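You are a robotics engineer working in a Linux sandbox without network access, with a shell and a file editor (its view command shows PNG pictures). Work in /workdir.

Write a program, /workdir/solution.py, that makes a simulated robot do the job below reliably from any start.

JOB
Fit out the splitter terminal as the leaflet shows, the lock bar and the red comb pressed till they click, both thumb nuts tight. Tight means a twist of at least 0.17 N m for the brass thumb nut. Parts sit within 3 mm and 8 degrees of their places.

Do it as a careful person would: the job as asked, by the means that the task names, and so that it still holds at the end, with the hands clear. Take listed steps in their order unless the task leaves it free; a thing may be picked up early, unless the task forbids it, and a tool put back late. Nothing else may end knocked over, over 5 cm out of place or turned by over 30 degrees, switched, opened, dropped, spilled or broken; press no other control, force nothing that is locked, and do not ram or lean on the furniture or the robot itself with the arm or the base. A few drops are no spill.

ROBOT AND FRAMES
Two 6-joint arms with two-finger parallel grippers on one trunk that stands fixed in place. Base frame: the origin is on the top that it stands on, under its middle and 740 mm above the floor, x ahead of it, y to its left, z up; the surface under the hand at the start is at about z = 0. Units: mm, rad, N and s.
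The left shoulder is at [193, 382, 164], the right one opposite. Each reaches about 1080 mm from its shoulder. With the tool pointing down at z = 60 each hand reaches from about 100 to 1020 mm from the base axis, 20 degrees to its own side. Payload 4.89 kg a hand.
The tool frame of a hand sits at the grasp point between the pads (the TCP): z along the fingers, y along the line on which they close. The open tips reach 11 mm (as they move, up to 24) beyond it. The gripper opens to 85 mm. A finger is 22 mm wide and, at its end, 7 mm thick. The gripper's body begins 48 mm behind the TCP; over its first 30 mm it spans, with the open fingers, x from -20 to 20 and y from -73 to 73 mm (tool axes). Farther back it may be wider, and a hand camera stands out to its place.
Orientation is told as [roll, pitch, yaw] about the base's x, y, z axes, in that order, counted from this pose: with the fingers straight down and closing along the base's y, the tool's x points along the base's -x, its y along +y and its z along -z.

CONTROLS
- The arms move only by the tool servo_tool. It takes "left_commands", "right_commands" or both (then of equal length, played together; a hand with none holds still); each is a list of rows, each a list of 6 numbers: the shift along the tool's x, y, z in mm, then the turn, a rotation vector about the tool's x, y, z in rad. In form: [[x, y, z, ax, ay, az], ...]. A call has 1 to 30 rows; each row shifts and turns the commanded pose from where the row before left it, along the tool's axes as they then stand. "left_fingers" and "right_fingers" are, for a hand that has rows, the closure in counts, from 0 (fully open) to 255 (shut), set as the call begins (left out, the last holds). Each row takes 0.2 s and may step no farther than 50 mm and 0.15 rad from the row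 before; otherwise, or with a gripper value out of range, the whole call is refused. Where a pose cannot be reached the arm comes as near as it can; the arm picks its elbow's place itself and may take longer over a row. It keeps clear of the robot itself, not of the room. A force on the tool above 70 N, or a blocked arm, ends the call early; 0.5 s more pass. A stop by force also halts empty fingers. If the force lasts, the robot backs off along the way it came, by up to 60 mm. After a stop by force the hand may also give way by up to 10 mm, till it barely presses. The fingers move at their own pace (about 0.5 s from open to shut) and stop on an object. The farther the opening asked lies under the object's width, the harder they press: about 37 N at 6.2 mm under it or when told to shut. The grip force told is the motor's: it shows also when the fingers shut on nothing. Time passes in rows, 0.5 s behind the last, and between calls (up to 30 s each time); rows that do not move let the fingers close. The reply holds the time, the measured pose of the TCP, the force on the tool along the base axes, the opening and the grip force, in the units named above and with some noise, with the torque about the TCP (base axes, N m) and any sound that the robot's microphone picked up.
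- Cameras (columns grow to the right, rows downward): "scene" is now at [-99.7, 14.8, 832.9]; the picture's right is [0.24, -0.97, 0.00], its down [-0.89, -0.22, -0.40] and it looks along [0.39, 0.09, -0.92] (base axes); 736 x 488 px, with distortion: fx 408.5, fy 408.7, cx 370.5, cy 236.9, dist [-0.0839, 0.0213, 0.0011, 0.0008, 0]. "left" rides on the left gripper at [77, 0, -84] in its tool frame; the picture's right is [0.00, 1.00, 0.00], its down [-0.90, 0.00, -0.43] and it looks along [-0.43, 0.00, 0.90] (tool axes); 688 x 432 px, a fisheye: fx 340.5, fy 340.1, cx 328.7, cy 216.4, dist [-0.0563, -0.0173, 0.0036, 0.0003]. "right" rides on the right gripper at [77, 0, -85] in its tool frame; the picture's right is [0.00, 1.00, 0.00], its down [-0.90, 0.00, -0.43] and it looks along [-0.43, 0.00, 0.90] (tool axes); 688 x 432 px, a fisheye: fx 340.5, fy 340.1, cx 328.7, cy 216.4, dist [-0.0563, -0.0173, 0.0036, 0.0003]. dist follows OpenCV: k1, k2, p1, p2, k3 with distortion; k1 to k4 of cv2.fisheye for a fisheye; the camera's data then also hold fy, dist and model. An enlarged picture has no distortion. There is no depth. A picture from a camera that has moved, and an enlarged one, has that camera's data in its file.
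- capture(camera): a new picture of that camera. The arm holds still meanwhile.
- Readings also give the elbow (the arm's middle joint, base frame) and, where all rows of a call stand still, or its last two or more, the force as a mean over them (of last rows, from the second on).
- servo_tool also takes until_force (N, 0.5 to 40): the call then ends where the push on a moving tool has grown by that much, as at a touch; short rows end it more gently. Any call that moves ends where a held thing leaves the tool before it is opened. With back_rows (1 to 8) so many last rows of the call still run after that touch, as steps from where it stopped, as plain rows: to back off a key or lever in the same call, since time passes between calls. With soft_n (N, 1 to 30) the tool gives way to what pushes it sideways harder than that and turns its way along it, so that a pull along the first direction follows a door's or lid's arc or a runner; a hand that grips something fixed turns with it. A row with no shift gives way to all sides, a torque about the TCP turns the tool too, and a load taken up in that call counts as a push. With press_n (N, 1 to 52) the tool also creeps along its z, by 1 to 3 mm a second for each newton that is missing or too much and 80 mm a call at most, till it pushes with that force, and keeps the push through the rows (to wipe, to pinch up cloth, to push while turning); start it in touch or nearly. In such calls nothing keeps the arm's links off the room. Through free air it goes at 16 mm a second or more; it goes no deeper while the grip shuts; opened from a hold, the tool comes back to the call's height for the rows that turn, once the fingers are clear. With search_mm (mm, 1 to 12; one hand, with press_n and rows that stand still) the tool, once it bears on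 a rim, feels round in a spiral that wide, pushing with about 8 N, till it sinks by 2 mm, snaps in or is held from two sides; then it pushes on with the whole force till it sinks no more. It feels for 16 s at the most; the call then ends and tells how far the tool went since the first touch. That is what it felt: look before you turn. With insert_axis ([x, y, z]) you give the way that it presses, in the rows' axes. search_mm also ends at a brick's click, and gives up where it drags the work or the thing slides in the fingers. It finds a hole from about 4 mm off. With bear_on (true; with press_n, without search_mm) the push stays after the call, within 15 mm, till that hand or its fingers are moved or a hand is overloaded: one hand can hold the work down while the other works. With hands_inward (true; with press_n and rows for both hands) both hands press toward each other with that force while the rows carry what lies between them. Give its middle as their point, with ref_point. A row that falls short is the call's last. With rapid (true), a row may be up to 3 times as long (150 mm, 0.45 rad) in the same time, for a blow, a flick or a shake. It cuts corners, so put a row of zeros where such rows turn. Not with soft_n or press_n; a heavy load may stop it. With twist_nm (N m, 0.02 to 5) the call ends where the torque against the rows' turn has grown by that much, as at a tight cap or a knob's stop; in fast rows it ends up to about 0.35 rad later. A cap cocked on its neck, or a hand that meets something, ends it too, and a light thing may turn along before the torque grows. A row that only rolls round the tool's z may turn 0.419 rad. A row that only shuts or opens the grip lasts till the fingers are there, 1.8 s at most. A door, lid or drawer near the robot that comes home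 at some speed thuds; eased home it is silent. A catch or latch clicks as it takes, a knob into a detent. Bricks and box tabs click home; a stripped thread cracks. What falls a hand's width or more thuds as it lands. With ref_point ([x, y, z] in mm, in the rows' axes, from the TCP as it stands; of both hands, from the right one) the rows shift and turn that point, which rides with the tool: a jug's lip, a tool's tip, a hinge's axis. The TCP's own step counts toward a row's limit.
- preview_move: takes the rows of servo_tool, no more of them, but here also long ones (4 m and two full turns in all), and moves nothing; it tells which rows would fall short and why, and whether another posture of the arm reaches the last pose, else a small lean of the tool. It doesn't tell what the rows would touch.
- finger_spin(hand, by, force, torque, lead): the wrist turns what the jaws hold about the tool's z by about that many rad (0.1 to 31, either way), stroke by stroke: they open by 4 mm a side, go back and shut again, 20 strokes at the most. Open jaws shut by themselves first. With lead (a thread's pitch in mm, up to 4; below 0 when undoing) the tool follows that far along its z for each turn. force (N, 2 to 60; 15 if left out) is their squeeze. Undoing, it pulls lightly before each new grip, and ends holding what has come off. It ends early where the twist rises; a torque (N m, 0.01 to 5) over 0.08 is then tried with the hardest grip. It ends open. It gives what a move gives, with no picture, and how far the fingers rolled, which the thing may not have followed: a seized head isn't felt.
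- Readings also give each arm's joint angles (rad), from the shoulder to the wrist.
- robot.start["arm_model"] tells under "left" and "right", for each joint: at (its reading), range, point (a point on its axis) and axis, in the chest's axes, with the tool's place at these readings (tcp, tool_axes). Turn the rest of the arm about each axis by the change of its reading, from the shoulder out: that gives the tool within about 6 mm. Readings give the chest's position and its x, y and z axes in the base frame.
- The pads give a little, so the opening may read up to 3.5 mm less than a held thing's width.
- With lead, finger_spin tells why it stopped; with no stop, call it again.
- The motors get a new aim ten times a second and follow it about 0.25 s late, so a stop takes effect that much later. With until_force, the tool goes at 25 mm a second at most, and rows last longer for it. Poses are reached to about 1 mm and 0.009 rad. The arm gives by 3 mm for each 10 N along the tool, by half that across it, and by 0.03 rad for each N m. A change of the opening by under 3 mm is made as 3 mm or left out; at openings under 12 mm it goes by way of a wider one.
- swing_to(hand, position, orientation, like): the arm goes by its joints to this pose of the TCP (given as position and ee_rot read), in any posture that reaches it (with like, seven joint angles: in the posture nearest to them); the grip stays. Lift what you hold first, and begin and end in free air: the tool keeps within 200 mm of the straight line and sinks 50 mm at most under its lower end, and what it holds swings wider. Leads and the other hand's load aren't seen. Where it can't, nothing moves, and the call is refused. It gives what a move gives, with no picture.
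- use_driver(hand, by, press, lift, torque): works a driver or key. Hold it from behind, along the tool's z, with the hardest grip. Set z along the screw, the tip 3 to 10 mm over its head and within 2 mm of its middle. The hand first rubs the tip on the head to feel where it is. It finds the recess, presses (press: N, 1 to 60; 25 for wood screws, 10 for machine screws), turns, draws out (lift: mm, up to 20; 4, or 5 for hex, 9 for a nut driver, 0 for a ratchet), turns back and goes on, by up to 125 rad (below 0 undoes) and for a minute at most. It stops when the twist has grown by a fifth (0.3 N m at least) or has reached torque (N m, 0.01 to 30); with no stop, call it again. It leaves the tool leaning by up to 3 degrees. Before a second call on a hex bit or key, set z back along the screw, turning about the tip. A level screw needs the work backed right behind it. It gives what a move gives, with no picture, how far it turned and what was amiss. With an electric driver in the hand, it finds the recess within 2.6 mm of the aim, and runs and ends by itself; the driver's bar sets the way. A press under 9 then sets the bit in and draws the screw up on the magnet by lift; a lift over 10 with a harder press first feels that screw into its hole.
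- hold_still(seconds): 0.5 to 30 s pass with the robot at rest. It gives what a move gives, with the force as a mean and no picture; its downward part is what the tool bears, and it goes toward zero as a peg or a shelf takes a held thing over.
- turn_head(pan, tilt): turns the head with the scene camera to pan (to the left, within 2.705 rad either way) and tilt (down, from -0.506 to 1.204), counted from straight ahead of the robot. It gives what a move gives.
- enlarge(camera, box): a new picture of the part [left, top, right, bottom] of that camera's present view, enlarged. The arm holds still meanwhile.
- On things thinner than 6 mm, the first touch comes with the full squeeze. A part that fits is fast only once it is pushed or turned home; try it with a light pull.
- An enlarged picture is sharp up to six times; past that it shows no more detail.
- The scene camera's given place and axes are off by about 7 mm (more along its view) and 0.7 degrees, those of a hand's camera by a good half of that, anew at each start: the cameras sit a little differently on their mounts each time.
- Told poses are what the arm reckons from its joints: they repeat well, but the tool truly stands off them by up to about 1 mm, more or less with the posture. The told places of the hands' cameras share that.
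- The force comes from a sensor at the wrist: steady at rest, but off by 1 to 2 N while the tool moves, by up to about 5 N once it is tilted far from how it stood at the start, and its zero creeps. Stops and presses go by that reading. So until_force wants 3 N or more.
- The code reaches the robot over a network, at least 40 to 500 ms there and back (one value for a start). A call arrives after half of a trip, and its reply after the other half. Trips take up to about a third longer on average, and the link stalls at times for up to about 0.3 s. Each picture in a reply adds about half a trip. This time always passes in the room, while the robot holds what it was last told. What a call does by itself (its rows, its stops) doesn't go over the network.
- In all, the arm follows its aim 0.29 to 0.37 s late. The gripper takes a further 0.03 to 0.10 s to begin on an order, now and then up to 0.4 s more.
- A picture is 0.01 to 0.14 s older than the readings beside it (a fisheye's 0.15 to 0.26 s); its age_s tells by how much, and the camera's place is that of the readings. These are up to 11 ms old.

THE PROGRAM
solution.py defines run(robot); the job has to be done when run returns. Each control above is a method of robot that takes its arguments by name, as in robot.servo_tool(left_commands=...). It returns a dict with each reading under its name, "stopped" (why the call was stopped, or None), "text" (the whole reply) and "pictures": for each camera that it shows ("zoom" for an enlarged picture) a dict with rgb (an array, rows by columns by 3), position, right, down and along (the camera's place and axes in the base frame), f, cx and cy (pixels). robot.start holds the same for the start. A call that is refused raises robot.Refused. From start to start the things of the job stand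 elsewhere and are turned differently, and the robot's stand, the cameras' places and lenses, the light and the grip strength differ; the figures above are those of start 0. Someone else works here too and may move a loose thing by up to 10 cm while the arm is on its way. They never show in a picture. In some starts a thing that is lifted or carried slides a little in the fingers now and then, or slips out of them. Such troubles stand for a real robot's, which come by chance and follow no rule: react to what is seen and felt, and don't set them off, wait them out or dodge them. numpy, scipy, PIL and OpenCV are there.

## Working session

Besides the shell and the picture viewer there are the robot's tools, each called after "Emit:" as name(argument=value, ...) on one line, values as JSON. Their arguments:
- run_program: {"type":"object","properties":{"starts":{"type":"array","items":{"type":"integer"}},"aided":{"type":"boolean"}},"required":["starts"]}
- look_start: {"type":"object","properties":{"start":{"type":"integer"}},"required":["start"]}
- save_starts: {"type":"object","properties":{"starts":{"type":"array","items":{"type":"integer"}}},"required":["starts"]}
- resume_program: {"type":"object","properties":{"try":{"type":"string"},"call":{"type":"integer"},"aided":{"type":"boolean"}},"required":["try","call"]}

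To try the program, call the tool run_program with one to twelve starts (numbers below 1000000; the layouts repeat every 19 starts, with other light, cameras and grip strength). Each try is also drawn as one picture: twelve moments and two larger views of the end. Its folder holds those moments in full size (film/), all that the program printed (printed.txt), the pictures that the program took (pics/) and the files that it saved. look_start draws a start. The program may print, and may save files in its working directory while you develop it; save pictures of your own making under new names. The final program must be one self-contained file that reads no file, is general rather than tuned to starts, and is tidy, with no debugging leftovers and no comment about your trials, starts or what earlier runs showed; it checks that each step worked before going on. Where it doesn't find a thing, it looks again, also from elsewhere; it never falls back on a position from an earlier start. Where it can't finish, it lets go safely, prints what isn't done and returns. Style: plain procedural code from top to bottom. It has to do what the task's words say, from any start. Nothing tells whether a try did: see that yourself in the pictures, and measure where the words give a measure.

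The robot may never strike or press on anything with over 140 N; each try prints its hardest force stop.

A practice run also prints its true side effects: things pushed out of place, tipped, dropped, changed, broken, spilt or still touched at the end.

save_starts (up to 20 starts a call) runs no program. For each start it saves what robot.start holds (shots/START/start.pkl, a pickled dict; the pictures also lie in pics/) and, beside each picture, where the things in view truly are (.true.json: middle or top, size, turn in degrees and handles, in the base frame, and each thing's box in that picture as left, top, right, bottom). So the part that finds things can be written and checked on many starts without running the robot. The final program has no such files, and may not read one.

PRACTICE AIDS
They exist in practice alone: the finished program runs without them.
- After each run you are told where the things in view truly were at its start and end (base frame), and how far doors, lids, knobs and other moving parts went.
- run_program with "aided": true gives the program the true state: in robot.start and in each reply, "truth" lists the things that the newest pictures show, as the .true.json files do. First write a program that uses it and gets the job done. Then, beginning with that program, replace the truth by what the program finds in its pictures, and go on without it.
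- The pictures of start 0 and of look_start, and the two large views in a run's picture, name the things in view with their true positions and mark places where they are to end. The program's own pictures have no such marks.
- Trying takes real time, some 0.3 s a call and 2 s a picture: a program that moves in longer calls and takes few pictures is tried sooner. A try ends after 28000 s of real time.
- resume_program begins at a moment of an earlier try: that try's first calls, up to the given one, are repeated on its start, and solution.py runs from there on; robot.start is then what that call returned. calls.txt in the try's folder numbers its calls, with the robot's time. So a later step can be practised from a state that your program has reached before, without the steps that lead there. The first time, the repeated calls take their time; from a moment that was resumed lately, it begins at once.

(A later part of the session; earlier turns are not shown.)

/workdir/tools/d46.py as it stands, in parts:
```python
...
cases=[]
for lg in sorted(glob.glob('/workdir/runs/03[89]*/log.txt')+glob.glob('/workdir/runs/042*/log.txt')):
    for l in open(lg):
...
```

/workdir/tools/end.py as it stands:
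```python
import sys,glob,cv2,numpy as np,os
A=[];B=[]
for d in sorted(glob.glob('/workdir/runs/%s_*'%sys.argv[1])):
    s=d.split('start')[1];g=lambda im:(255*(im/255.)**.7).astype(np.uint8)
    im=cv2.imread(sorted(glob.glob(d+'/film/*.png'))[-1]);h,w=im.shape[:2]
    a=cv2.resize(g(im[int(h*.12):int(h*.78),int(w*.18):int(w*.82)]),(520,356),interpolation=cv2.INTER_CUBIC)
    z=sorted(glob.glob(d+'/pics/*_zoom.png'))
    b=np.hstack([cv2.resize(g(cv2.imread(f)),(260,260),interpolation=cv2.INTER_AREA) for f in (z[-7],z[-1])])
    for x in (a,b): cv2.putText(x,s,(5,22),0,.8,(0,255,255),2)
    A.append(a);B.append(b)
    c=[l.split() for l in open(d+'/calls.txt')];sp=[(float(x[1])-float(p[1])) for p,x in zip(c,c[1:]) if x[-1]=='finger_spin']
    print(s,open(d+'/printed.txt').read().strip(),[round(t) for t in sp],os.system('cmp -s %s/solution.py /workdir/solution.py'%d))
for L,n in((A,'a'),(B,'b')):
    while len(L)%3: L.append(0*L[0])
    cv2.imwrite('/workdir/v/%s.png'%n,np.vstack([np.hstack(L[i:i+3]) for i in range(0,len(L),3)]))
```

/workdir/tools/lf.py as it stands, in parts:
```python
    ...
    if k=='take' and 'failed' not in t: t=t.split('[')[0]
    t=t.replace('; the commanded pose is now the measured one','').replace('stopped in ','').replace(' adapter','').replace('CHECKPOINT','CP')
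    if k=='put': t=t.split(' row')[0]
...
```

Emit:
run_program(starts=[96,97,98,99,100,101,102,103])

```text
start 96: the program ran to its end; ended at 2144 s after 744 calls; force stops 0; side effects: none; picture: runs/063_start96/film.png
truly, at the start (base frame, mm): black splitter block middle [373.0, 363.0, 7.0], turned -141.0 degrees; green duplex adapter middle [430.0, 235.0, 5.0], turned 157.0 degrees; green duplex adapter middle [154.0, 191.0, 5.0], turned 54.0 degrees; green duplex adapter middle [230.0, 218.0, 5.0], turned -124.0 degrees; green duplex adapter middle [269.0, 145.0, 5.0], turned -68.0 degrees; blue duplex adapter middle [182.0, -35.0, 5.0], turned -100.0 degrees; blue duplex adapter middle [557.0, 363.0, 5.0], turned 164.0 degrees; routing drum middle [342.0, 181.0, 10.0], turned 130.0 degrees; cable grommet middle [114.0, 274.0, 8.0], turned 146.0 degrees; tray spacer middle [405.0, -447.0, 9.0], turned -135.0 degrees; routing drum middle [184.0, 80.0, 10.0], turned 29.0 degrees; cable grommet middle [249.0, 303.0, 8.0], turned 48.0 degrees; tray spacer middle [359.0, -503.0, 9.0], turned -58.0 degrees; cream splice cassette middle [100.0, -181.0, 6.0], turned -6.0 degrees; clear cassette cover middle [296.0, -390.0, 8.0], turned -83.0 degrees; orange lock bar middle [454.0, -41.0, 5.0], turned -79.0 degrees
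truly, at the end (base frame, mm): black splitter block middle [335.0, -120.0, 11.0], turned -90.0 degrees; green duplex adapter middle [252.0, -57.0, 19.0], turned 90.0 degrees; green duplex adapter middle [252.0, -141.0, 19.0], turned -90.0 degrees; green duplex adapter middle [252.0, -99.0, 19.0], turned -90.0 degrees; green duplex adapter middle [252.0, -15.0, 19.0], turned 90.0 degrees; blue duplex adapter middle [252.0, -183.0, 19.0], turned 90.0 degrees; blue duplex adapter middle [252.0, -225.0, 19.0], turned 90.0 degrees; routing drum middle [335.0, -15.0, 14.0], turned 175.0 degrees; cable grommet middle [399.0, -165.0, 22.0], turned -90.0 degrees; tray spacer middle [335.0, -178.0, 13.0], turned 135.0 degrees; routing drum middle [335.0, -225.0, 14.0], turned 141.0 degrees; cable grommet middle [399.0, -75.0, 22.0], turned -90.0 degrees; tray spacer middle [335.0, -62.0, 13.0], turned -114.0 degrees; cream splice cassette middle [335.0, -121.0, 27.0], turned -90.0 degrees; clear cassette cover middle [335.0, -120.0, 40.0], turned -90.0 degrees; orange lock bar middle [252.0, -120.0, 29.0], turned -90.0 degrees
The terminal is fitted out.

start 97: the program ran to its end; ended at 1466 s after 504 calls; force stops 0; side effects: none; picture: runs/063_start97/film.png
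truly, at the start (base frame, mm): black splitter block middle [579.0, 356.0, 7.0], turned 178.0 degrees; green duplex adapter middle [101.0, 15.0, 5.0], turned -67.0 degrees; green duplex adapter middle [289.0, 264.0, 5.0], turned 114.0 degrees; green duplex adapter middle [346.0, 272.0, 5.0], turned 82.0 degrees; green duplex adapter middle [349.0, 191.0, 5.0], turned 121.0 degrees; blue duplex adapter middle [153.0, 258.0, 5.0], turned -66.0 degrees; blue duplex adapter middle [234.0, 344.0, 5.0], turned -72.0 degrees; routing drum middle [454.0, 322.0, 10.0], turned 79.0 degrees; cable grommet middle [476.0, 242.0, 8.0], turned -154.0 degrees; tray spacer middle [273.0, -337.0, 9.0], turned 150.0 degrees; routing drum middle [132.0, 147.0, 10.0], turned 152.0 degrees; cable grommet middle [362.0, 390.0, 8.0], turned 29.0 degrees; tray spacer middle [243.0, -451.0, 9.0], turned -70.0 degrees; cream splice cassette middle [191.0, -324.0, 6.0], turned -68.0 degrees; clear cassette cover middle [341.0, -281.0, 8.0], turned -87.0 degrees; orange lock bar middle [458.0, 74.0, 5.0], turned 99.0 degrees
truly, at the end (base frame, mm): black splitter block middle [335.0, -21.0, 11.0], turned -90.0 degrees; green duplex adapter middle [252.0, -41.0, 19.0], turned 90.0 degrees; green duplex adapter middle [252.0, 42.0, 19.0], turned 90.0 degrees; green duplex adapter middle [252.0, 0.0, 19.0], turned 90.0 degrees; green duplex adapter middle [252.0, 84.0, 19.0], turned 90.0 degrees; blue duplex adapter middle [252.0, -83.0, 19.0], turned 90.0 degrees; blue duplex adapter middle [252.0, -125.0, 19.0], turned 90.0 degrees; routing drum middle [335.0, 84.0, 14.0], turned -167.0 degrees; cable grommet middle [399.0, -65.0, 22.0], turned 90.0 degrees; routing drum middle [335.0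, -125.0, 14.0], turned -140.0 degrees; cable grommet middle [399.0, 25.0, 22.0], turned 90.0 degrees; cream splice cassette middle [335.0, -20.0, 27.0], turned -90.0 degrees; clear cassette cover middle [335.0, -21.0, 40.0], turned -90.0 degrees; orange lock bar middle [252.0, -20.0, 29.0], turned 90.0 degrees; brass thumb nut middle [335.0, 38.0, 45.0], turned 26.0 degrees; brass thumb nut middle [335.0, -78.0, 45.0], turned -70.0 degrees
The terminal is fitted out.

start 98: the program ran to its end; ended at 1301 s after 459 calls; force stops 0; side effects: none; picture: runs/063_start98/film.png
truly, at the start (base frame, mm): black splitter block middle [463.0, 370.0, 7.0], turned -97.0 degrees; green duplex adapter middle [242.0, 105.0, 5.0], turned -166.0 degrees; green duplex adapter middle [251.0, 299.0, 5.0], turned -99.0 degrees; green duplex adapter middle [281.0, 362.0, 5.0], turned 163.0 degrees; green duplex adapter middle [90.0, -39.0, 5.0], turned -46.0 degrees; blue duplex adapter middle [63.0, 127.0, 5.0], turned 12.0 degrees; blue duplex adapter middle [563.0, 237.0, 5.0], turned 152.0 degrees; routing drum middle [329.0, 212.0, 10.0], turned 112.0 degrees; cable grommet middle [358.0, 148.0, 8.0], turned 52.0 degrees; tray spacer middle [438.0, -203.0, 9.0], turned -131.0 degrees; routing drum middle [455.0, 243.0, 10.0], turned 6.0 degrees; cable grommet middle [373.0, 358.0, 8.0], turned -83.0 degrees; tray spacer middle [211.0, -595.0, 9.0], turned 178.0 degrees; cream splice cassette middle [118.0, -196.0, 6.0], turned -38.0 degrees; clear cassette cover middle [399.0, -452.0, 8.0], turned 58.0 degrees; orange lock bar middle [444.0, 11.0, 5.0], turned -87.0 degrees
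truly, at the end (base frame, mm): black splitter block middle [335.0, -71.0, 11.0], turned -90.0 degrees; green duplex adapter middle [252.0, -50.0, 19.0], turned 90.0 degrees; green duplex adapter middle [252.0, 35.0, 19.0], turned -90.0 degrees; green duplex adapter middle [252.0, -8.0, 19.0], turned 90.0 degrees; green duplex adapter middle [252.0, -91.0, 19.0], turned 90.0 degrees; blue duplex adapter middle [252.0, -133.0, 19.0], turned -90.0 degrees; blue duplex adapter middle [252.0, -175.0, 19.0], turned 90.0 degrees; routing drum middle [335.0, -175.0, 14.0], turned 112.0 degrees; cable grommet middle [399.0, -26.0, 22.0], turned 90.0 degrees; tray spacer middle [335.0, -12.0, 13.0], turned -41.0 degrees; routing drum middle [335.0, 35.0, 14.0], turned -174.0 degrees; cable grommet middle [399.0, -115.0, 22.0], turned 90.0 degrees; cream splice cassette middle [335.0, -70.0, 27.0], turned -90.0 degrees; clear cassette cover middle [335.0, -70.0, 40.0], turned 90.0 degrees; orange lock bar middle [252.0, -70.0, 29.0], turned -90.0 degrees; brass thumb nut middle [335.0, -12.0, 45.0], turned 43.0 degrees
The terminal is fitted out.

start 99: the program ran to its end; ended at 1442 s after 524 calls; force stops 0; side effects: none; picture: runs/063_start99/film.png
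truly, at the start (base frame, mm): black splitter block middle [499.0, 276.0, 7.0], turned -135.0 degrees; green duplex adapter middle [116.0, 159.0, 5.0], turned 142.0 degrees; green duplex adapter middle [303.0, 181.0, 5.0], turned 88.0 degrees; green duplex adapter middle [589.0, 319.0, 5.0], turned -20.0 degrees; green duplex adapter middle [280.0, 440.0, 5.0], turned -10.0 degrees; blue duplex adapter middle [133.0, 58.0, 5.0], turned 114.0 degrees; blue duplex adapter middle [149.0, 234.0, 5.0], turned 110.0 degrees; routing drum middle [346.0, 252.0, 10.0], turned -92.0 degrees; cable grommet middle [437.0, 395.0, 8.0], turned -144.0 degrees; tray spacer middle [295.0, -348.0, 9.0], turned 37.0 degrees; routing drum middle [259.0, 363.0, 10.0], turned 93.0 degrees; cable grommet middle [201.0, 426.0, 8.0], turned -77.0 degrees; tray spacer middle [493.0, -369.0, 9.0], turned -86.0 degrees; cream splice cassette middle [196.0, -235.0, 6.0], turned 144.0 degrees; clear cassette cover middle [391.0, -314.0, 8.0], turned 121.0 degrees; orange lock bar middle [448.0, 33.0, 5.0], turned 75.0 degrees
truly, at the end (base frame, mm): black splitter block middle [335.0, -20.0, 11.0], turned -90.0 degrees; green duplex adapter middle [252.0, 85.0, 19.0], turned 90.0 degrees; green duplex adapter middle [252.0, 43.0, 19.0], turned 90.0 degrees; green duplex adapter middle [252.0, 1.0, 19.0], turned -90.0 degrees; green duplex adapter middle [252.0, -41.0, 19.0], turned 90.0 degrees; blue duplex adapter middle [252.0, -125.0, 19.0], turned 90.0 degrees; blue duplex adapter middle [252.0, -83.0, 19.0], turned -90.0 degrees; routing drum middle [335.0, 85.0, 14.0], turned -136.0 degrees; cable grommet middle [398.0, 25.0, 22.0], turned -90.0 degrees; routing drum middle [335.0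, -125.0, 14.0], turned -133.0 degrees; cable grommet middle [398.0, -65.0, 22.0], turned 90.0 degrees; tray spacer middle [336.0, 38.0, 13.0], turned -21.0 degrees; cream splice cassette middle [335.0, -19.0, 27.0], turned 90.0 degrees; clear cassette cover middle [336.0, -20.0, 40.0], turned 90.0 degrees; orange lock bar middle [252.0, -20.0, 29.0], turned -90.0 degrees; brass thumb nut middle [335.0, 38.0, 45.0], turned -158.0 degrees
The terminal is fitted out.

start 100: the program ran to its end; ended at 1665 s after 595 calls; force stops 0; side effects: none; picture: runs/063_start100/film.png
truly, at the start (base frame, mm): black splitter block middle [562.0, 263.0, 7.0], turned 173.0 degrees; green duplex adapter middle [105.0, 255.0, 5.0], turned -140.0 degrees; green duplex adapter middle [200.0, 142.0, 5.0], turned -23.0 degrees; green duplex adapter middle [198.0, 226.0, 5.0], turned -24.0 degrees; green duplex adapter middle [548.0, 370.0, 5.0], turned -114.0 degrees; blue duplex adapter middle [319.0, 397.0, 5.0], turned 65.0 degrees; blue duplex adapter middle [281.0, 222.0, 5.0], turned 90.0 degrees; routing drum middle [357.0, 293.0, 10.0], turned -176.0 degrees; cable grommet middle [236.0, 418.0, 8.0], turned 161.0 degrees; tray spacer middle [362.0, -461.0, 9.0], turned 166.0 degrees; routing drum middle [405.0, 380.0, 10.0], turned -14.0 degrees; cable grommet middle [233.0, 317.0, 8.0], turned 125.0 degrees; tray spacer middle [166.0, -131.0, 9.0], turned -73.0 degrees; cream splice cassette middle [37.0, -239.0, 6.0], turned 138.0 degrees; clear cassette cover middle [370.0, -177.0, 8.0], turned -6.0 degrees; orange lock bar middle [456.0, 19.0, 5.0], turned -91.0 degrees
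truly, at the end (base frame, mm): black splitter block middle [335.0, 30.0, 11.0], turned 90.0 degrees; green duplex adapter middle [252.0, 9.0, 19.0], turned -90.0 degrees; green duplex adapter middle [252.0, 51.0, 19.0], turned -90.0 degrees; green duplex adapter middle [252.0, 93.0, 19.0], turned -90.0 degrees; green duplex adapter middle [252.0, 135.0, 19.0], turned -90.0 degrees; blue duplex adapter middle [252.0, -75.0, 19.0], turned -90.0 degrees; blue duplex adapter middle [252.0, -33.0, 19.0], turned -90.0 degrees; routing drum middle [335.0, -74.0, 14.0], turned -176.0 degrees; cable grommet middle [398.0, -15.0, 22.0], turned -90.0 degrees; routing drum middle [335.0, 134.0, 14.0], turned 9.0 degrees; cable grommet middle [399.0, 75.0, 22.0], turned 90.0 degrees; cream splice cassette middle [336.0, 30.0, 27.0], turned -90.0 degrees; clear cassette cover middle [335.0, 31.0, 40.0], turned 90.0 degrees; orange lock bar middle [252.0, 30.0, 29.0], turned -90.0 degrees; brass thumb nut middle [335.0, 88.0, 45.0], turned -106.0 degrees; brass thumb nut middle [335.0, -28.0, 45.0], turned -123.0 degrees
The terminal is fitted out.

start 101: the program ran to its end; ended at 1231 s after 459 calls; force stops 0; side effects: none; picture: runs/063_start101/film.png
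truly, at the start (base frame, mm): black splitter block middle [522.0, 395.0, 7.0], turned -156.0 degrees; green duplex adapter middle [430.0, 425.0, 5.0], turned -67.0 degrees; green duplex adapter middle [283.0, 467.0, 5.0], turned 27.0 degrees; green duplex adapter middle [108.0, 285.0, 5.0], turned -2.0 degrees; green duplex adapter middle [162.0, 85.0, 5.0], turned 174.0 degrees; blue duplex adapter middle [413.0, 543.0, 5.0], turned 13.0 degrees; blue duplex adapter middle [211.0, 248.0, 5.0], turned 114.0 degrees; routing drum middle [570.0, 310.0, 10.0], turned 98.0 degrees; cable grommet middle [290.0, 218.0, 8.0], turned 60.0 degrees; tray spacer middle [166.0, -118.0, 9.0], turned -132.0 degrees; routing drum middle [358.0, 345.0, 10.0], turned 113.0 degrees; cable grommet middle [466.0, 244.0, 8.0], turned 176.0 degrees; tray spacer middle [113.0, 25.0, 9.0], turned -179.0 degrees; cream splice cassette middle [313.0, -225.0, 6.0], turned -109.0 degrees; clear cassette cover middle [410.0, -379.0, 8.0], turned 9.0 degrees; orange lock bar middle [448.0, -70.0, 5.0], turned -92.0 degrees
truly, at the end (base frame, mm): black splitter block middle [335.0, 29.0, 11.0], turned -90.0 degrees; green duplex adapter middle [252.0, 92.0, 19.0], turned -90.0 degrees; green duplex adapter middle [252.0, 50.0, 19.0], turned -90.0 degrees; green duplex adapter middle [252.0, 8.0, 19.0], turned 90.0 degrees; green duplex adapter middle [252.0, 134.0, 19.0], turned 90.0 degrees; blue duplex adapter middle [252.0, -75.0, 19.0], turned -90.0 degrees; blue duplex adapter middle [252.0, -33.0, 19.0], turned -90.0 degrees; routing drum middle [335.0, 135.0, 14.0], turned -60.0 degrees; cable grommet middle [398.0, 74.0, 22.0], turned 90.0 degrees; tray spacer middle [336.0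, 88.0, 13.0], turned 138.0 degrees; routing drum middle [335.0, -75.0, 14.0], turned -158.0 degrees; cable grommet middle [399.0, -15.0, 22.0], turned 90.0 degrees; tray spacer middle [334.0, -28.0, 13.0], turned -67.0 degrees; cream splice cassette middle [335.0, 30.0, 28.0], turned -90.0 degrees; clear cassette cover middle [335.0, 30.0, 40.0], turned 90.0 degrees; orange lock bar middle [252.0, 30.0, 29.0], turned -90.0 degrees
The terminal is fitted out.

start 102: the program ran to its end; ended at 1552 s after 540 calls; force stops 0; side effects: none; picture: runs/063_start102/film.png
truly, at the start (base frame, mm): black splitter block middle [526.0, 377.0, 7.0], turned -109.0 degrees; green duplex adapter middle [107.0, 151.0, 5.0], turned -32.0 degrees; green duplex adapter middle [367.0, 195.0, 5.0], turned -110.0 degrees; green duplex adapter middle [148.0, 318.0, 5.0], turned 36.0 degrees; blue duplex adapter middle [177.0, 9.0, 5.0], turned 94.0 degrees; blue duplex adapter middle [423.0, 508.0, 5.0], turned 9.0 degrees; routing drum middle [253.0, 508.0, 10.0], turned -18.0 degrees; cable grommet middle [461.0, 251.0, 8.0], turned 7.0 degrees; tray spacer middle [227.0, -234.0, 9.0], turned 104.0 degrees; routing drum middle [353.0, 306.0, 10.0], turned -34.0 degrees; cable grommet middle [353.0, 426.0, 8.0], turned -100.0 degrees; tray spacer middle [209.0, -305.0, 9.0], turned 30.0 degrees; cream splice cassette middle [334.0, -258.0, 6.0], turned -152.0 degrees; clear cassette cover middle [477.0, -513.0, 8.0], turned -92.0 degrees; orange lock bar middle [451.0, 9.0, 5.0], turned 102.0 degrees; brass thumb nut middle [350.0, -362.0, 9.0], turned 160.0 degrees
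truly, at the end (base frame, mm): black splitter block middle [335.0, -20.0, 11.0], turned -90.0 degrees; green duplex adapter middle [252.0, 43.0, 19.0], turned -90.0 degrees; green duplex adapter middle [252.0, 85.0, 19.0], turned -90.0 degrees; green duplex adapter middle [252.0, 1.0, 19.0], turned 90.0 degrees; green duplex adapter middle [252.0, -41.0, 19.0], turned -90.0 degrees; blue duplex adapter middle [252.0, -83.0, 19.0], turned 90.0 degrees; blue duplex adapter middle [252.0, -125.0, 19.0], turned -90.0 degrees; routing drum middle [335.0, -125.0, 14.0], turned -131.0 degrees; cable grommet middle [399.0, -65.0, 22.0], turned -90.0 degrees; routing drum middle [335.0, 85.0, 14.0], turned 12.0 degrees; cable grommet middle [399.0, 25.0, 22.0], turned -90.0 degrees; cream splice cassette middle [336.0, -20.0, 28.0], turned -90.0 degrees; clear cassette cover middle [336.0, -20.0, 40.0], turned -90.0 degrees; orange lock bar middle [252.0, -20.0, 29.0], turned 90.0 degrees; brass thumb nut middle [335.0, -78.0, 45.0], turned -24.0 degrees; brass thumb nut middle [335.0, 38.0, 45.0], turned 77.0 degrees
The terminal is fitted out.

start 103: the program ran to its end; ended at 1673 s after 570 calls; force stops 0; side effects: none; picture: runs/063_start103/film.png
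truly, at the start (base frame, mm): black splitter block middle [401.0, 313.0, 7.0], turned -100.0 degrees; green duplex adapter middle [185.0, 267.0, 5.0], turned 76.0 degrees; green duplex adapter middle [410.0, 155.0, 5.0], turned -101.0 degrees; green duplex adapter middle [431.0, 457.0, 5.0], turned 104.0 degrees; green duplex adapter middle [92.0, 49.0, 5.0], turned -89.0 degrees; blue duplex adapter middle [299.0, 454.0, 5.0], turned 103.0 degrees; blue duplex adapter middle [257.0, 335.0, 5.0], turned 24.0 degrees; routing drum middle [314.0, 218.0, 10.0], turned 32.0 degrees; cable grommet middle [233.0, 233.0, 8.0], turned 95.0 degrees; tray spacer middle [362.0, -510.0, 9.0], turned 72.0 degrees; routing drum middle [543.0, 281.0, 10.0], turned 174.0 degrees; cable grommet middle [465.0, 248.0, 8.0], turned 27.0 degrees; tray spacer middle [472.0, -343.0, 9.0], turned -117.0 degrees; cream splice cassette middle [372.0, -350.0, 6.0], turned 113.0 degrees; clear cassette cover middle [100.0, -117.0, 8.0], turned 112.0 degrees; orange lock bar middle [438.0, -69.0, 5.0], turned -82.0 degrees
truly, at the end (base frame, mm): black splitter block middle [335.0, -70.0, 11.0], turned -90.0 degrees; green duplex adapter middle [252.0, -7.0, 19.0], turned 90.0 degrees; green duplex adapter middle [252.0, 35.0, 19.0], turned -90.0 degrees; green duplex adapter middle [252.0, -91.0, 19.0], turned -90.0 degrees; green duplex adapter middle [252.0, -49.0, 19.0], turned 90.0 degrees; blue duplex adapter middle [252.0, -175.0, 19.0], turned -90.0 degrees; blue duplex adapter middle [252.0, -133.0, 19.0], turned -90.0 degrees; routing drum middle [335.0, 35.0, 14.0], turned 77.0 degrees; cable grommet middle [399.0, -115.0, 22.0], turned -90.0 degrees; routing drum middle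 [334.0, -175.0, 14.0], turned 61.0 degrees; cable grommet middle [398.0, -25.0, 22.0], turned 90.0 degrees; tray spacer middle [336.0, -128.0, 13.0], turned 112.0 degrees; cream splice cassette middle [336.0, -70.0, 27.0], turned -90.0 degrees; clear cassette cover middle [335.0, -71.0, 40.0], turned 90.0 degrees; orange lock bar middle [252.0, -70.0, 29.0], turned -90.0 degrees; brass thumb nut middle [335.0, -128.0, 45.0], turned -142.0 degrees
The terminal is fitted out.
```

```bash
cd /workdir; grep -H "in grip\|touch\| press \|eased\|limit\|NOT SEATED" runs/063*/log.txt | cut -c15-130 | sed 's#/log.txt##'
```

```text
100:207 442 touch 0 0.67
100:208 444 press [253. 29.5 58.9] [-1.6 3.9 19.6] 0.00 40.40 False
100:209 446 press [252.8 30.2 57.6] [-5.1 5.7 28. ] 0.00 40.80 True
100:210 448 eased [252.8 30.2 57.9] [-0.3 0.2 3.7]
100:473 1024 in grip [335.3 29.1 55. ]
100:474 1027 press [335.6 29.4 54.8] [-0.5 -0.3 17.4] 24.00 49.70 False
100:475 1029 press [335.3 29.8 54.4] [-3.7 -2.8 30.3] 24.00 49.60 False
100:476 1031 press [335.4 29.2 53.1] [-7.2 -4.5 36.4] 24.00 49.70 True
100:477 1033 eased [335.3 29.1 52.8] [0.3 3.7 0.7]
101:207 433 touch 0 0.18
101:208 435 press [251.5 29.5 58.5] [-3.3 -4.4 18.5] 0.00 34.70 False
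101:209 437 press [251.2 29. 57.5] [-5.6 -7.1 29.1] 0.00 35.70 True
101:210 439 eased [251.2 29. 57.9] [-0.3 -0.3 0.7]
101:385 761 in grip [335.1 30.8 54.2]
101:386 763 press [335.2 30.9 53.9] [-1.7 -4.3 18.1] 24.00 44.70 False
101:387 765 press [335.1 30.6 53. ] [-6.6 -7.1 29.3] 24.00 44.20 True
101:388 767 eased [335.1 30.5 53. ] [-0.7 -1.3 0.9]
102:240 535 touch 0 0.14
102:241 537 press [252.4 -20. 58.4] [-2.8 3.4 18.8] 0.00 34.30 False
102:242 540 press [251.9 -19.6 57.4] [-6.9 5.6 27.4] 0.00 33.90 True
102:243 542 eased [253.1 -19.7 58. ] [-0.1 -1.3 0.9]
102:455 1005 in grip [334.8 -19.7 54.3]
102:456 1007 press [335.1 -19.4 54. ] [-1. 0.2 17.8] 23.90 42.50 False
102:457 1010 press [335.2 -19.6 52.6] [-6.2 -4.9 29.6] 23.90 43.10 True
102:458 1012 eased [335.2 -19.7 52.7] [-0.9 3.1 2.8]
103:209 469 touch 0 0.00
103:210 472 press [252.3 -70.1 57.5] [-2.9 -3.4 17.1] 0.00 34.70 True
103:211 473 eased [252.3 -70.1 57.7] [0.7 -0.1 0.4]
103:480 1144 in grip [335.3 -70.9 54.1]
103:481 1147 press [335.7 -70.5 53.7] [-3.5 -2.3 21.7] 24.00 43.80 False
103:482 1149 press [335.3 -70.7 52.4] [-4.5 -6.2 30.2] 24.00 43.90 True
103:483 1151 eased [335.3 -70.7 52.5] [-0.1 0. 0.7]
96:282 636 touch 0 -0.00
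96:283 638 press [251.6 -120.3 58.3] [-5.2 -3.6 21. ] 0.00 42.00 False
96:284 640 press [251.5 -120.9 57.2] [-7.9 -4.8 29.8] 0.00 42.00 True
96:285 642 eased [251.5 -121. 57.6] [-1.3 0.6 1.2]
96:469 1011 in grip [335.3 -120. 55.1]
96:470 1014 press [335.6 -119.9 54.8] [-2.9 -2.6 19. ] 24.10 50.50 False
96:471 1016 press [335.4 -120.3 53.9] [-8.6 -7.6 31.5] 24.10 50.70 True
96:472 1018 eased [335.3 -120.3 53.9] [-1.1 -3.1 0.8]
97:189 412 touch 0 0.22
97:190 415 press [251.8 -19.5 57.9] [-2.7 4.4 16.2] 0.00 42.40 True
97:191 417 eased [251.8 -19.5 58.2] [0.1 -0.1 1.3]
97:436 979 in grip [334.9 -20.8 54.9]
97:437 982 press [335.3 -20.6 54.6] [-0.5 -1.2 18.5] 23.90 50.90 False
97:438 984 press [335. -20.8 53.6] [-4.1 -3.5 29.5] 23.90 50.70 True
97:439 986 eased [335.1 -20.9 53.7] [0.3 2.3 0.6]
98:200 414 touch 0 -0.23
98:201 416 press [250.8 -70.1 57.3] [-3.6 5.7 17.1] 0.00 33.80 True
98:202 418 eased [250.8 -70.1 57.6] [-0.2 0.3 1.7]
98:389 817 in grip [335.5 -70.8 54.8]
98:390 819 press [335.8 -70.8 54.6] [-3.2 4.4 18.5] 24.00 42.70 False
98:391 822 press [335.8 -70.9 54.4] [-2.9 7. 30.2] 24.00 43.30 False
98:392 824 press [335.3 -70.3 53.2] [-5. 9.9 36. ] 24.00 42.40 True
98:393 825 eased [335.3 -70.3 53.3] [-0.4 0.5 1.4]
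99:209 430 touch 0 0.18
99:210 432 press [252.5 -19.8 58.3] [-2.8 4.1 17.9] 0.00 37.00 False
99:211 435 press [252.2 -19.3 57.5] [-4.9 6.5 28.9] 0.00 36.60 True
99:212 436 eased [252.2 -19.3 58. ] [0.4 -0.6 0.4]
99:429 906 in grip [335.7 -19.5 54.8]
99:430 909 press [335.9 -19.4 54.6] [-4. -3.9 19.7] 24.00 46.50 False
99:431 911 press [335.5 -19.8 53.5] [-6.4 -5.9 30. ] 24.00 46.20 True
99:432 913 eased [335.3 -19.8 53.5] [-0.5 -0.7 0.6]
```

```bash
cd /workdir; python tools/end.py 063; grep -H "FAILED\|failed\|no grip\|no way\|not there\|audit\|in seat\|fallen\|search \|no place\|NOT SEATED" runs/063*/log.txt | sed 's#runs/063_start##; s#/log.txt##; s/stopped in row [0-9]* ([a-z]* hand)://; s/; the commanded pose is now the measured one//; s/it sank and bears again, or is held from two sides/sank/; s/the held thing left the tool/slipped/' | cut -c1-120
```

```text
100 The terminal is fitted out. [64, 60, 34, 12, 60, 61, 34, 12] 0
101 The terminal is fitted out. [66, 61, 26, 12, 62, 61, 36, 12] 0
102 The terminal is fitted out. [64, 60, 33, 23, 62, 61, 35, 12] 0
103 The terminal is fitted out. [65, 61, 24, 12, 60, 62, 35, 12] 0
96 The terminal is fitted out. [66, 61, 23, 12, 59, 60, 35, 12] 0
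97 The terminal is fitted out. [65, 63, 33, 12, 63, 63, 37, 12] 0
98 The terminal is fitted out. [67, 62, 34, 15, 62, 63, 36, 12] 0
99 The terminal is fitted out. [65, 62, 33, 12, 62, 63, 35, 12] 0
100:103 203 take failed green adapter 0.31 27.30 None
100:115 228 fallen green adapter 3 0.86 [-282.93 169.26 0.38] tilt 0.02 off 74.79
100:125 264 fallen green adapter 3 0.89 [-282.59 169.53 0.69] tilt 0.01 off 0.44
100:398 814 LEAD-IN FAILED  slipped 48.90
100:410 831 fallen cassette 3 0.75 [-152.57 -53.03 0.19] tilt 0.00 off 70.48
100:419 877 fallen cassette 3 0.70 [-152.42 -53.16 -0.68] tilt 0.00 off 0.20
100:430 933 audit 3 []
100:511 1106 LEAD-IN FAILED  slipped 18.00
100:524 1128 fallen thumb nut 3 0.72 [25.19 -349.03 12.97] tilt 1.59 off 87.45
100:534 1170 fallen thumb nut 3 0.67 [25.29 -349.01 12.98] tilt 1.57 off 0.10
100:555 1244 fallen thumb nut 3 0.73 [34.99 -349.77 0.16] tilt 0.04 off 8.17
101:108 214 take failed green adapter 17.69 41.30 None
101:122 246 fallen green adapter 3 0.73 [-225.31 254.54 0.16] tilt 0.02 off 1.04
102:66 144 LEAD-IN FAILED  slipped 20.00
102:79 170 fallen green adapter 3 0.80 [-169.67 126.51 1.07] tilt 0.02 off 9.35
102:89 208 audit 3 []
102:413 910 search 11.75 [-1. -0.51]  sank
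102:505 1287 not there thumb nut [350.08 -375.32]
102:515 1308 fallen thumb nut 3 0.83 [15.39 -341.67 0.92] tilt 0.03 off 14.00
103:355 775 LEAD-IN FAILED  slipped 49.10
103:369 804 fallen cassette 3 0.75 [-38. 0.2 13.66] tilt 0.32 off 36.93
103:391 887 fallen cassette 3 0.80 [-173.34 64.2 0.65] tilt 0.00 off 36.54
103:401 937 audit 3 []
103:410 957 LEAD-IN FAILED  slipped 49.10
103:422 976 fallen cassette 3 0.82 [-148.97 57.63 5.45] tilt 0.14 off 27.21
103:443 1060 audit 3 []
103:527 1250 search 5.16 [-0.13 0.56]  sank
96:140 262 take failed blue adapter 0.90 20.20 None
96:153 288 fallen blue adapter 3 0.87 [241.65 555.42 1.6 ] tilt 0.01 off 75.81
96:163 326 fallen blue adapter 3 0.87 [241.77 555.36 1.74] tilt 0.01 off 0.14
96:183 405 fallen blue adapter 3 0.22 [177.48 560.86 9.95] tilt 1.11 off 91.26
96:191 433 take failed blue adapter 1.44 25.60  slipped
96:203 457 fallen blue adapter 3 0.89 [200.93 551.83 1.58] tilt 0.02 off 25.13
96:224 513 LEAD-IN FAILED  slipped 20.20
96:237 533 fallen blue adapter 3 0.87 [24.77 191.99 0.53] tilt 0.01 off 27.13
96:246 565 audit 3 []
96:293 656 not there grommet [236.12 296.54]
96:521 1128 LEAD-IN FAILED  slipped 18.00
96:535 1156 fallen thumb nut 3 0.82 [71.87 -333.95 18.13] tilt 3.13 off 101.50
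96:545 1196 fallen thumb nut 3 0.80 [71.51 -333.81 17.87] tilt 3.13 off 0.39
96:552 1239 take failed thumb nut 0.77 10.80 None
96:564 1260 fallen thumb nut 3 0.83 [76.75 -320.39 18.31] tilt 3.14 off 14.41
96:570 1298 take failed thumb nut 0.64 11.20 None
96:582 1321 fallen thumb nut 3 0.57 [71.3 -334.03 17.81] tilt 3.13 off 14.69
96:604 1405 fallen thumb nut 3 0.67 [75.16 -324.15 13.2 ] tilt 1.58 off 1.23
96:612 1450 take failed thumb nut 0.52 12.20 None
96:624 1472 fallen thumb nut 3 0.86 [100.3 -261.26 18.15] tilt 3.13 off 67.73
96:634 1517 fallen thumb nut 3 0.79 [100.41 -261.51 17.94] tilt 3.13 off 0.27
96:640 1554 take failed thumb nut 0.44 11.50 None
96:652 1576 fallen thumb nut 3 0.78 [98.54 -275.91 18.02] tilt 3.13 off 14.51
96:676 1668 fallen thumb nut 3 0.86 [96.61 -276.66 12.74] tilt 1.57 off 1.64
97:312 662 search -1.05 [0.44 0.27]  sank
97:324 694 take failed spacer 1.00 8.50 None
97:335 715 fallen spacer 3 0.59 [-110.07 -502.69 -0.37] tilt 0.02 off 73.73
97:344 761 fallen spacer 3 0.75 [-109.71 -502.42 0.37] tilt 0.01 off 0.45
99:165 318 take failed lock bar 0.86 4.10  slipped
99:177 342 fallen lock bar 3 0.93 [111.14 53.31 1.19] tilt 0.02 off 1.76
99:187 381 audit 3 []
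99:381 765 LEAD-IN FAILED  slipped 48.90
99:395 795 fallen cassette 3 0.86 [-135.36 -210.75 0.44] tilt 0.01 off 12.06
```

```bash
cd /workdir; : > exp.py; ./mkfinal; cp solution.py tools/final_064.py; rm -rf tools/src_064; cp -r src tools/src_064; md5sum solution.py; grep -n "log(\|show(\|DEV\|checkpoint\|open(" solution.py | grep -v "lies_open(" ; sed -n '/^def push_till_click/,/^def screw_down/p; /^def put_in/,/^def finish_in_seat/p' solution.py
```

```text
unused ['run']
2011 lines; over 120: 0 max 120
e4523b0100a4fc384bb6334b2833e559  solution.py
484:    return points, np.log(sample(smoothed(view, 0.8), uv) ** 2 + 4), framed(view, uv)
648:            likeness = paint_of(name, np.log(sample(smoothed(view, 0.8), uv) ** 2 + 4) - ground) * framed(view, uv)
669:    colour = np.log(smoothed(view, 0.8) ** 2 + 4)
def push_till_click(hand):
    """Shut the fingers and push down, harder each time, till there is a click. Then take the load off."""
    aim = tool(hand)[2, 3]
    for depth in (7, 5, 4, 3):      # the arm gives by 3 mm for each 10 N
        if servo(hand, [[0, 0, 1, 0, 0, 0]] * depth + STILL * 2, 0):
            return
        aim -= depth
        if now.heard:
            break
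    servo(hand, [[0, 0, (aim - tool(hand)[2, 3]) / 3, 0, 0, 0]] * 3 + STILL)


def press_home(hand, step):
    """Press the part down with the finger tips till it clicks. A part that stands too high is not
    forced; one that lies low and doesn't click is upside down. Returns whether it clicked."""
    place, height = now.housing @ step.pose, KINDS[step.name].size[2] + tip_depth(0)
    turn = np.pi * round(yaw_of(inv(place) @ tool(hand) @ DOWN) / np.pi)
    for x in (0, 110, -110) if step.name == "lock bar" else (0, 0):
        goal = place @ flat(x, 0, height, turn) @ DOWN
        straight(hand, raised(goal, 18), width=0, pause=2, until_force=12)
        short = lower(hand, raised(goal, -5), 5) - 5
        low = now.reply["stopped"] and short < PROUD[step.name]
        if low:
            push_till_click(hand)
        straight(hand, raised(goal, 18))
        if now.heard or not low:
            break
    straight(hand, raised(goal, HOVER - 20))
    servo(hand, STILL, 2 * KINDS[step.name].size[1] + 14)
    if not now.heard:
        lose(step.name, turned_over(step.name, place) if low else place)
    return now.heard


def rub_down(hand):
    """The studs thicken just over the cassette: rub the cover lightly to and fro, so that it slips past that step."""
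    strokes, square, aslant = [1] * 3 + [-1] * 6 + [1] * 3, ((1, 0), (0, 1)), ((1, 1), (1, -1))
    for cross in (square, aslant, square, aslant):
        servo(hand, [[k * x, k * y, 0, 0, 0, 0] for x, y in cross for k in strokes] + STILL, press_n=4)


def screw_down(hand):
def put_in(step):
    """Seat the held part, make it fast and check it. Returns whether that worked."""
    hand, width = now.held.hand, now.held.width
    if lead_in(step) is None:
        if holding() and other(hand) in fitters_for(step):
            now.fitters = [other(hand)]
        put_aside()
        return False
    if step.name == "comb" and not now.heard:       # pushed by its sides, to spare its thin teeth
        push_till_click(hand)
    if step.name == "cover":
        rub_down(hand)
    fast = step.name != "thumb nut" or screw_down(hand)
    let_go(hand, width + (4 if step.name == "comb" else 8), HOVER + 10 - step.pose[2, 3])
    if step.name in CLICKS and not (now.heard or press_home(hand, step)):
        return False
    least = 0.35 if step.name == "cover" else 0.5       # the cover is clear, and its edges are faint
    if fast and (step.name == "thumb nut" or sits_right(view_of_seat(hand, step), step, least)):
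        return True
    lose(step.name, now.housing @ step.pose)
    return False


def finish_in_seat(step):
```

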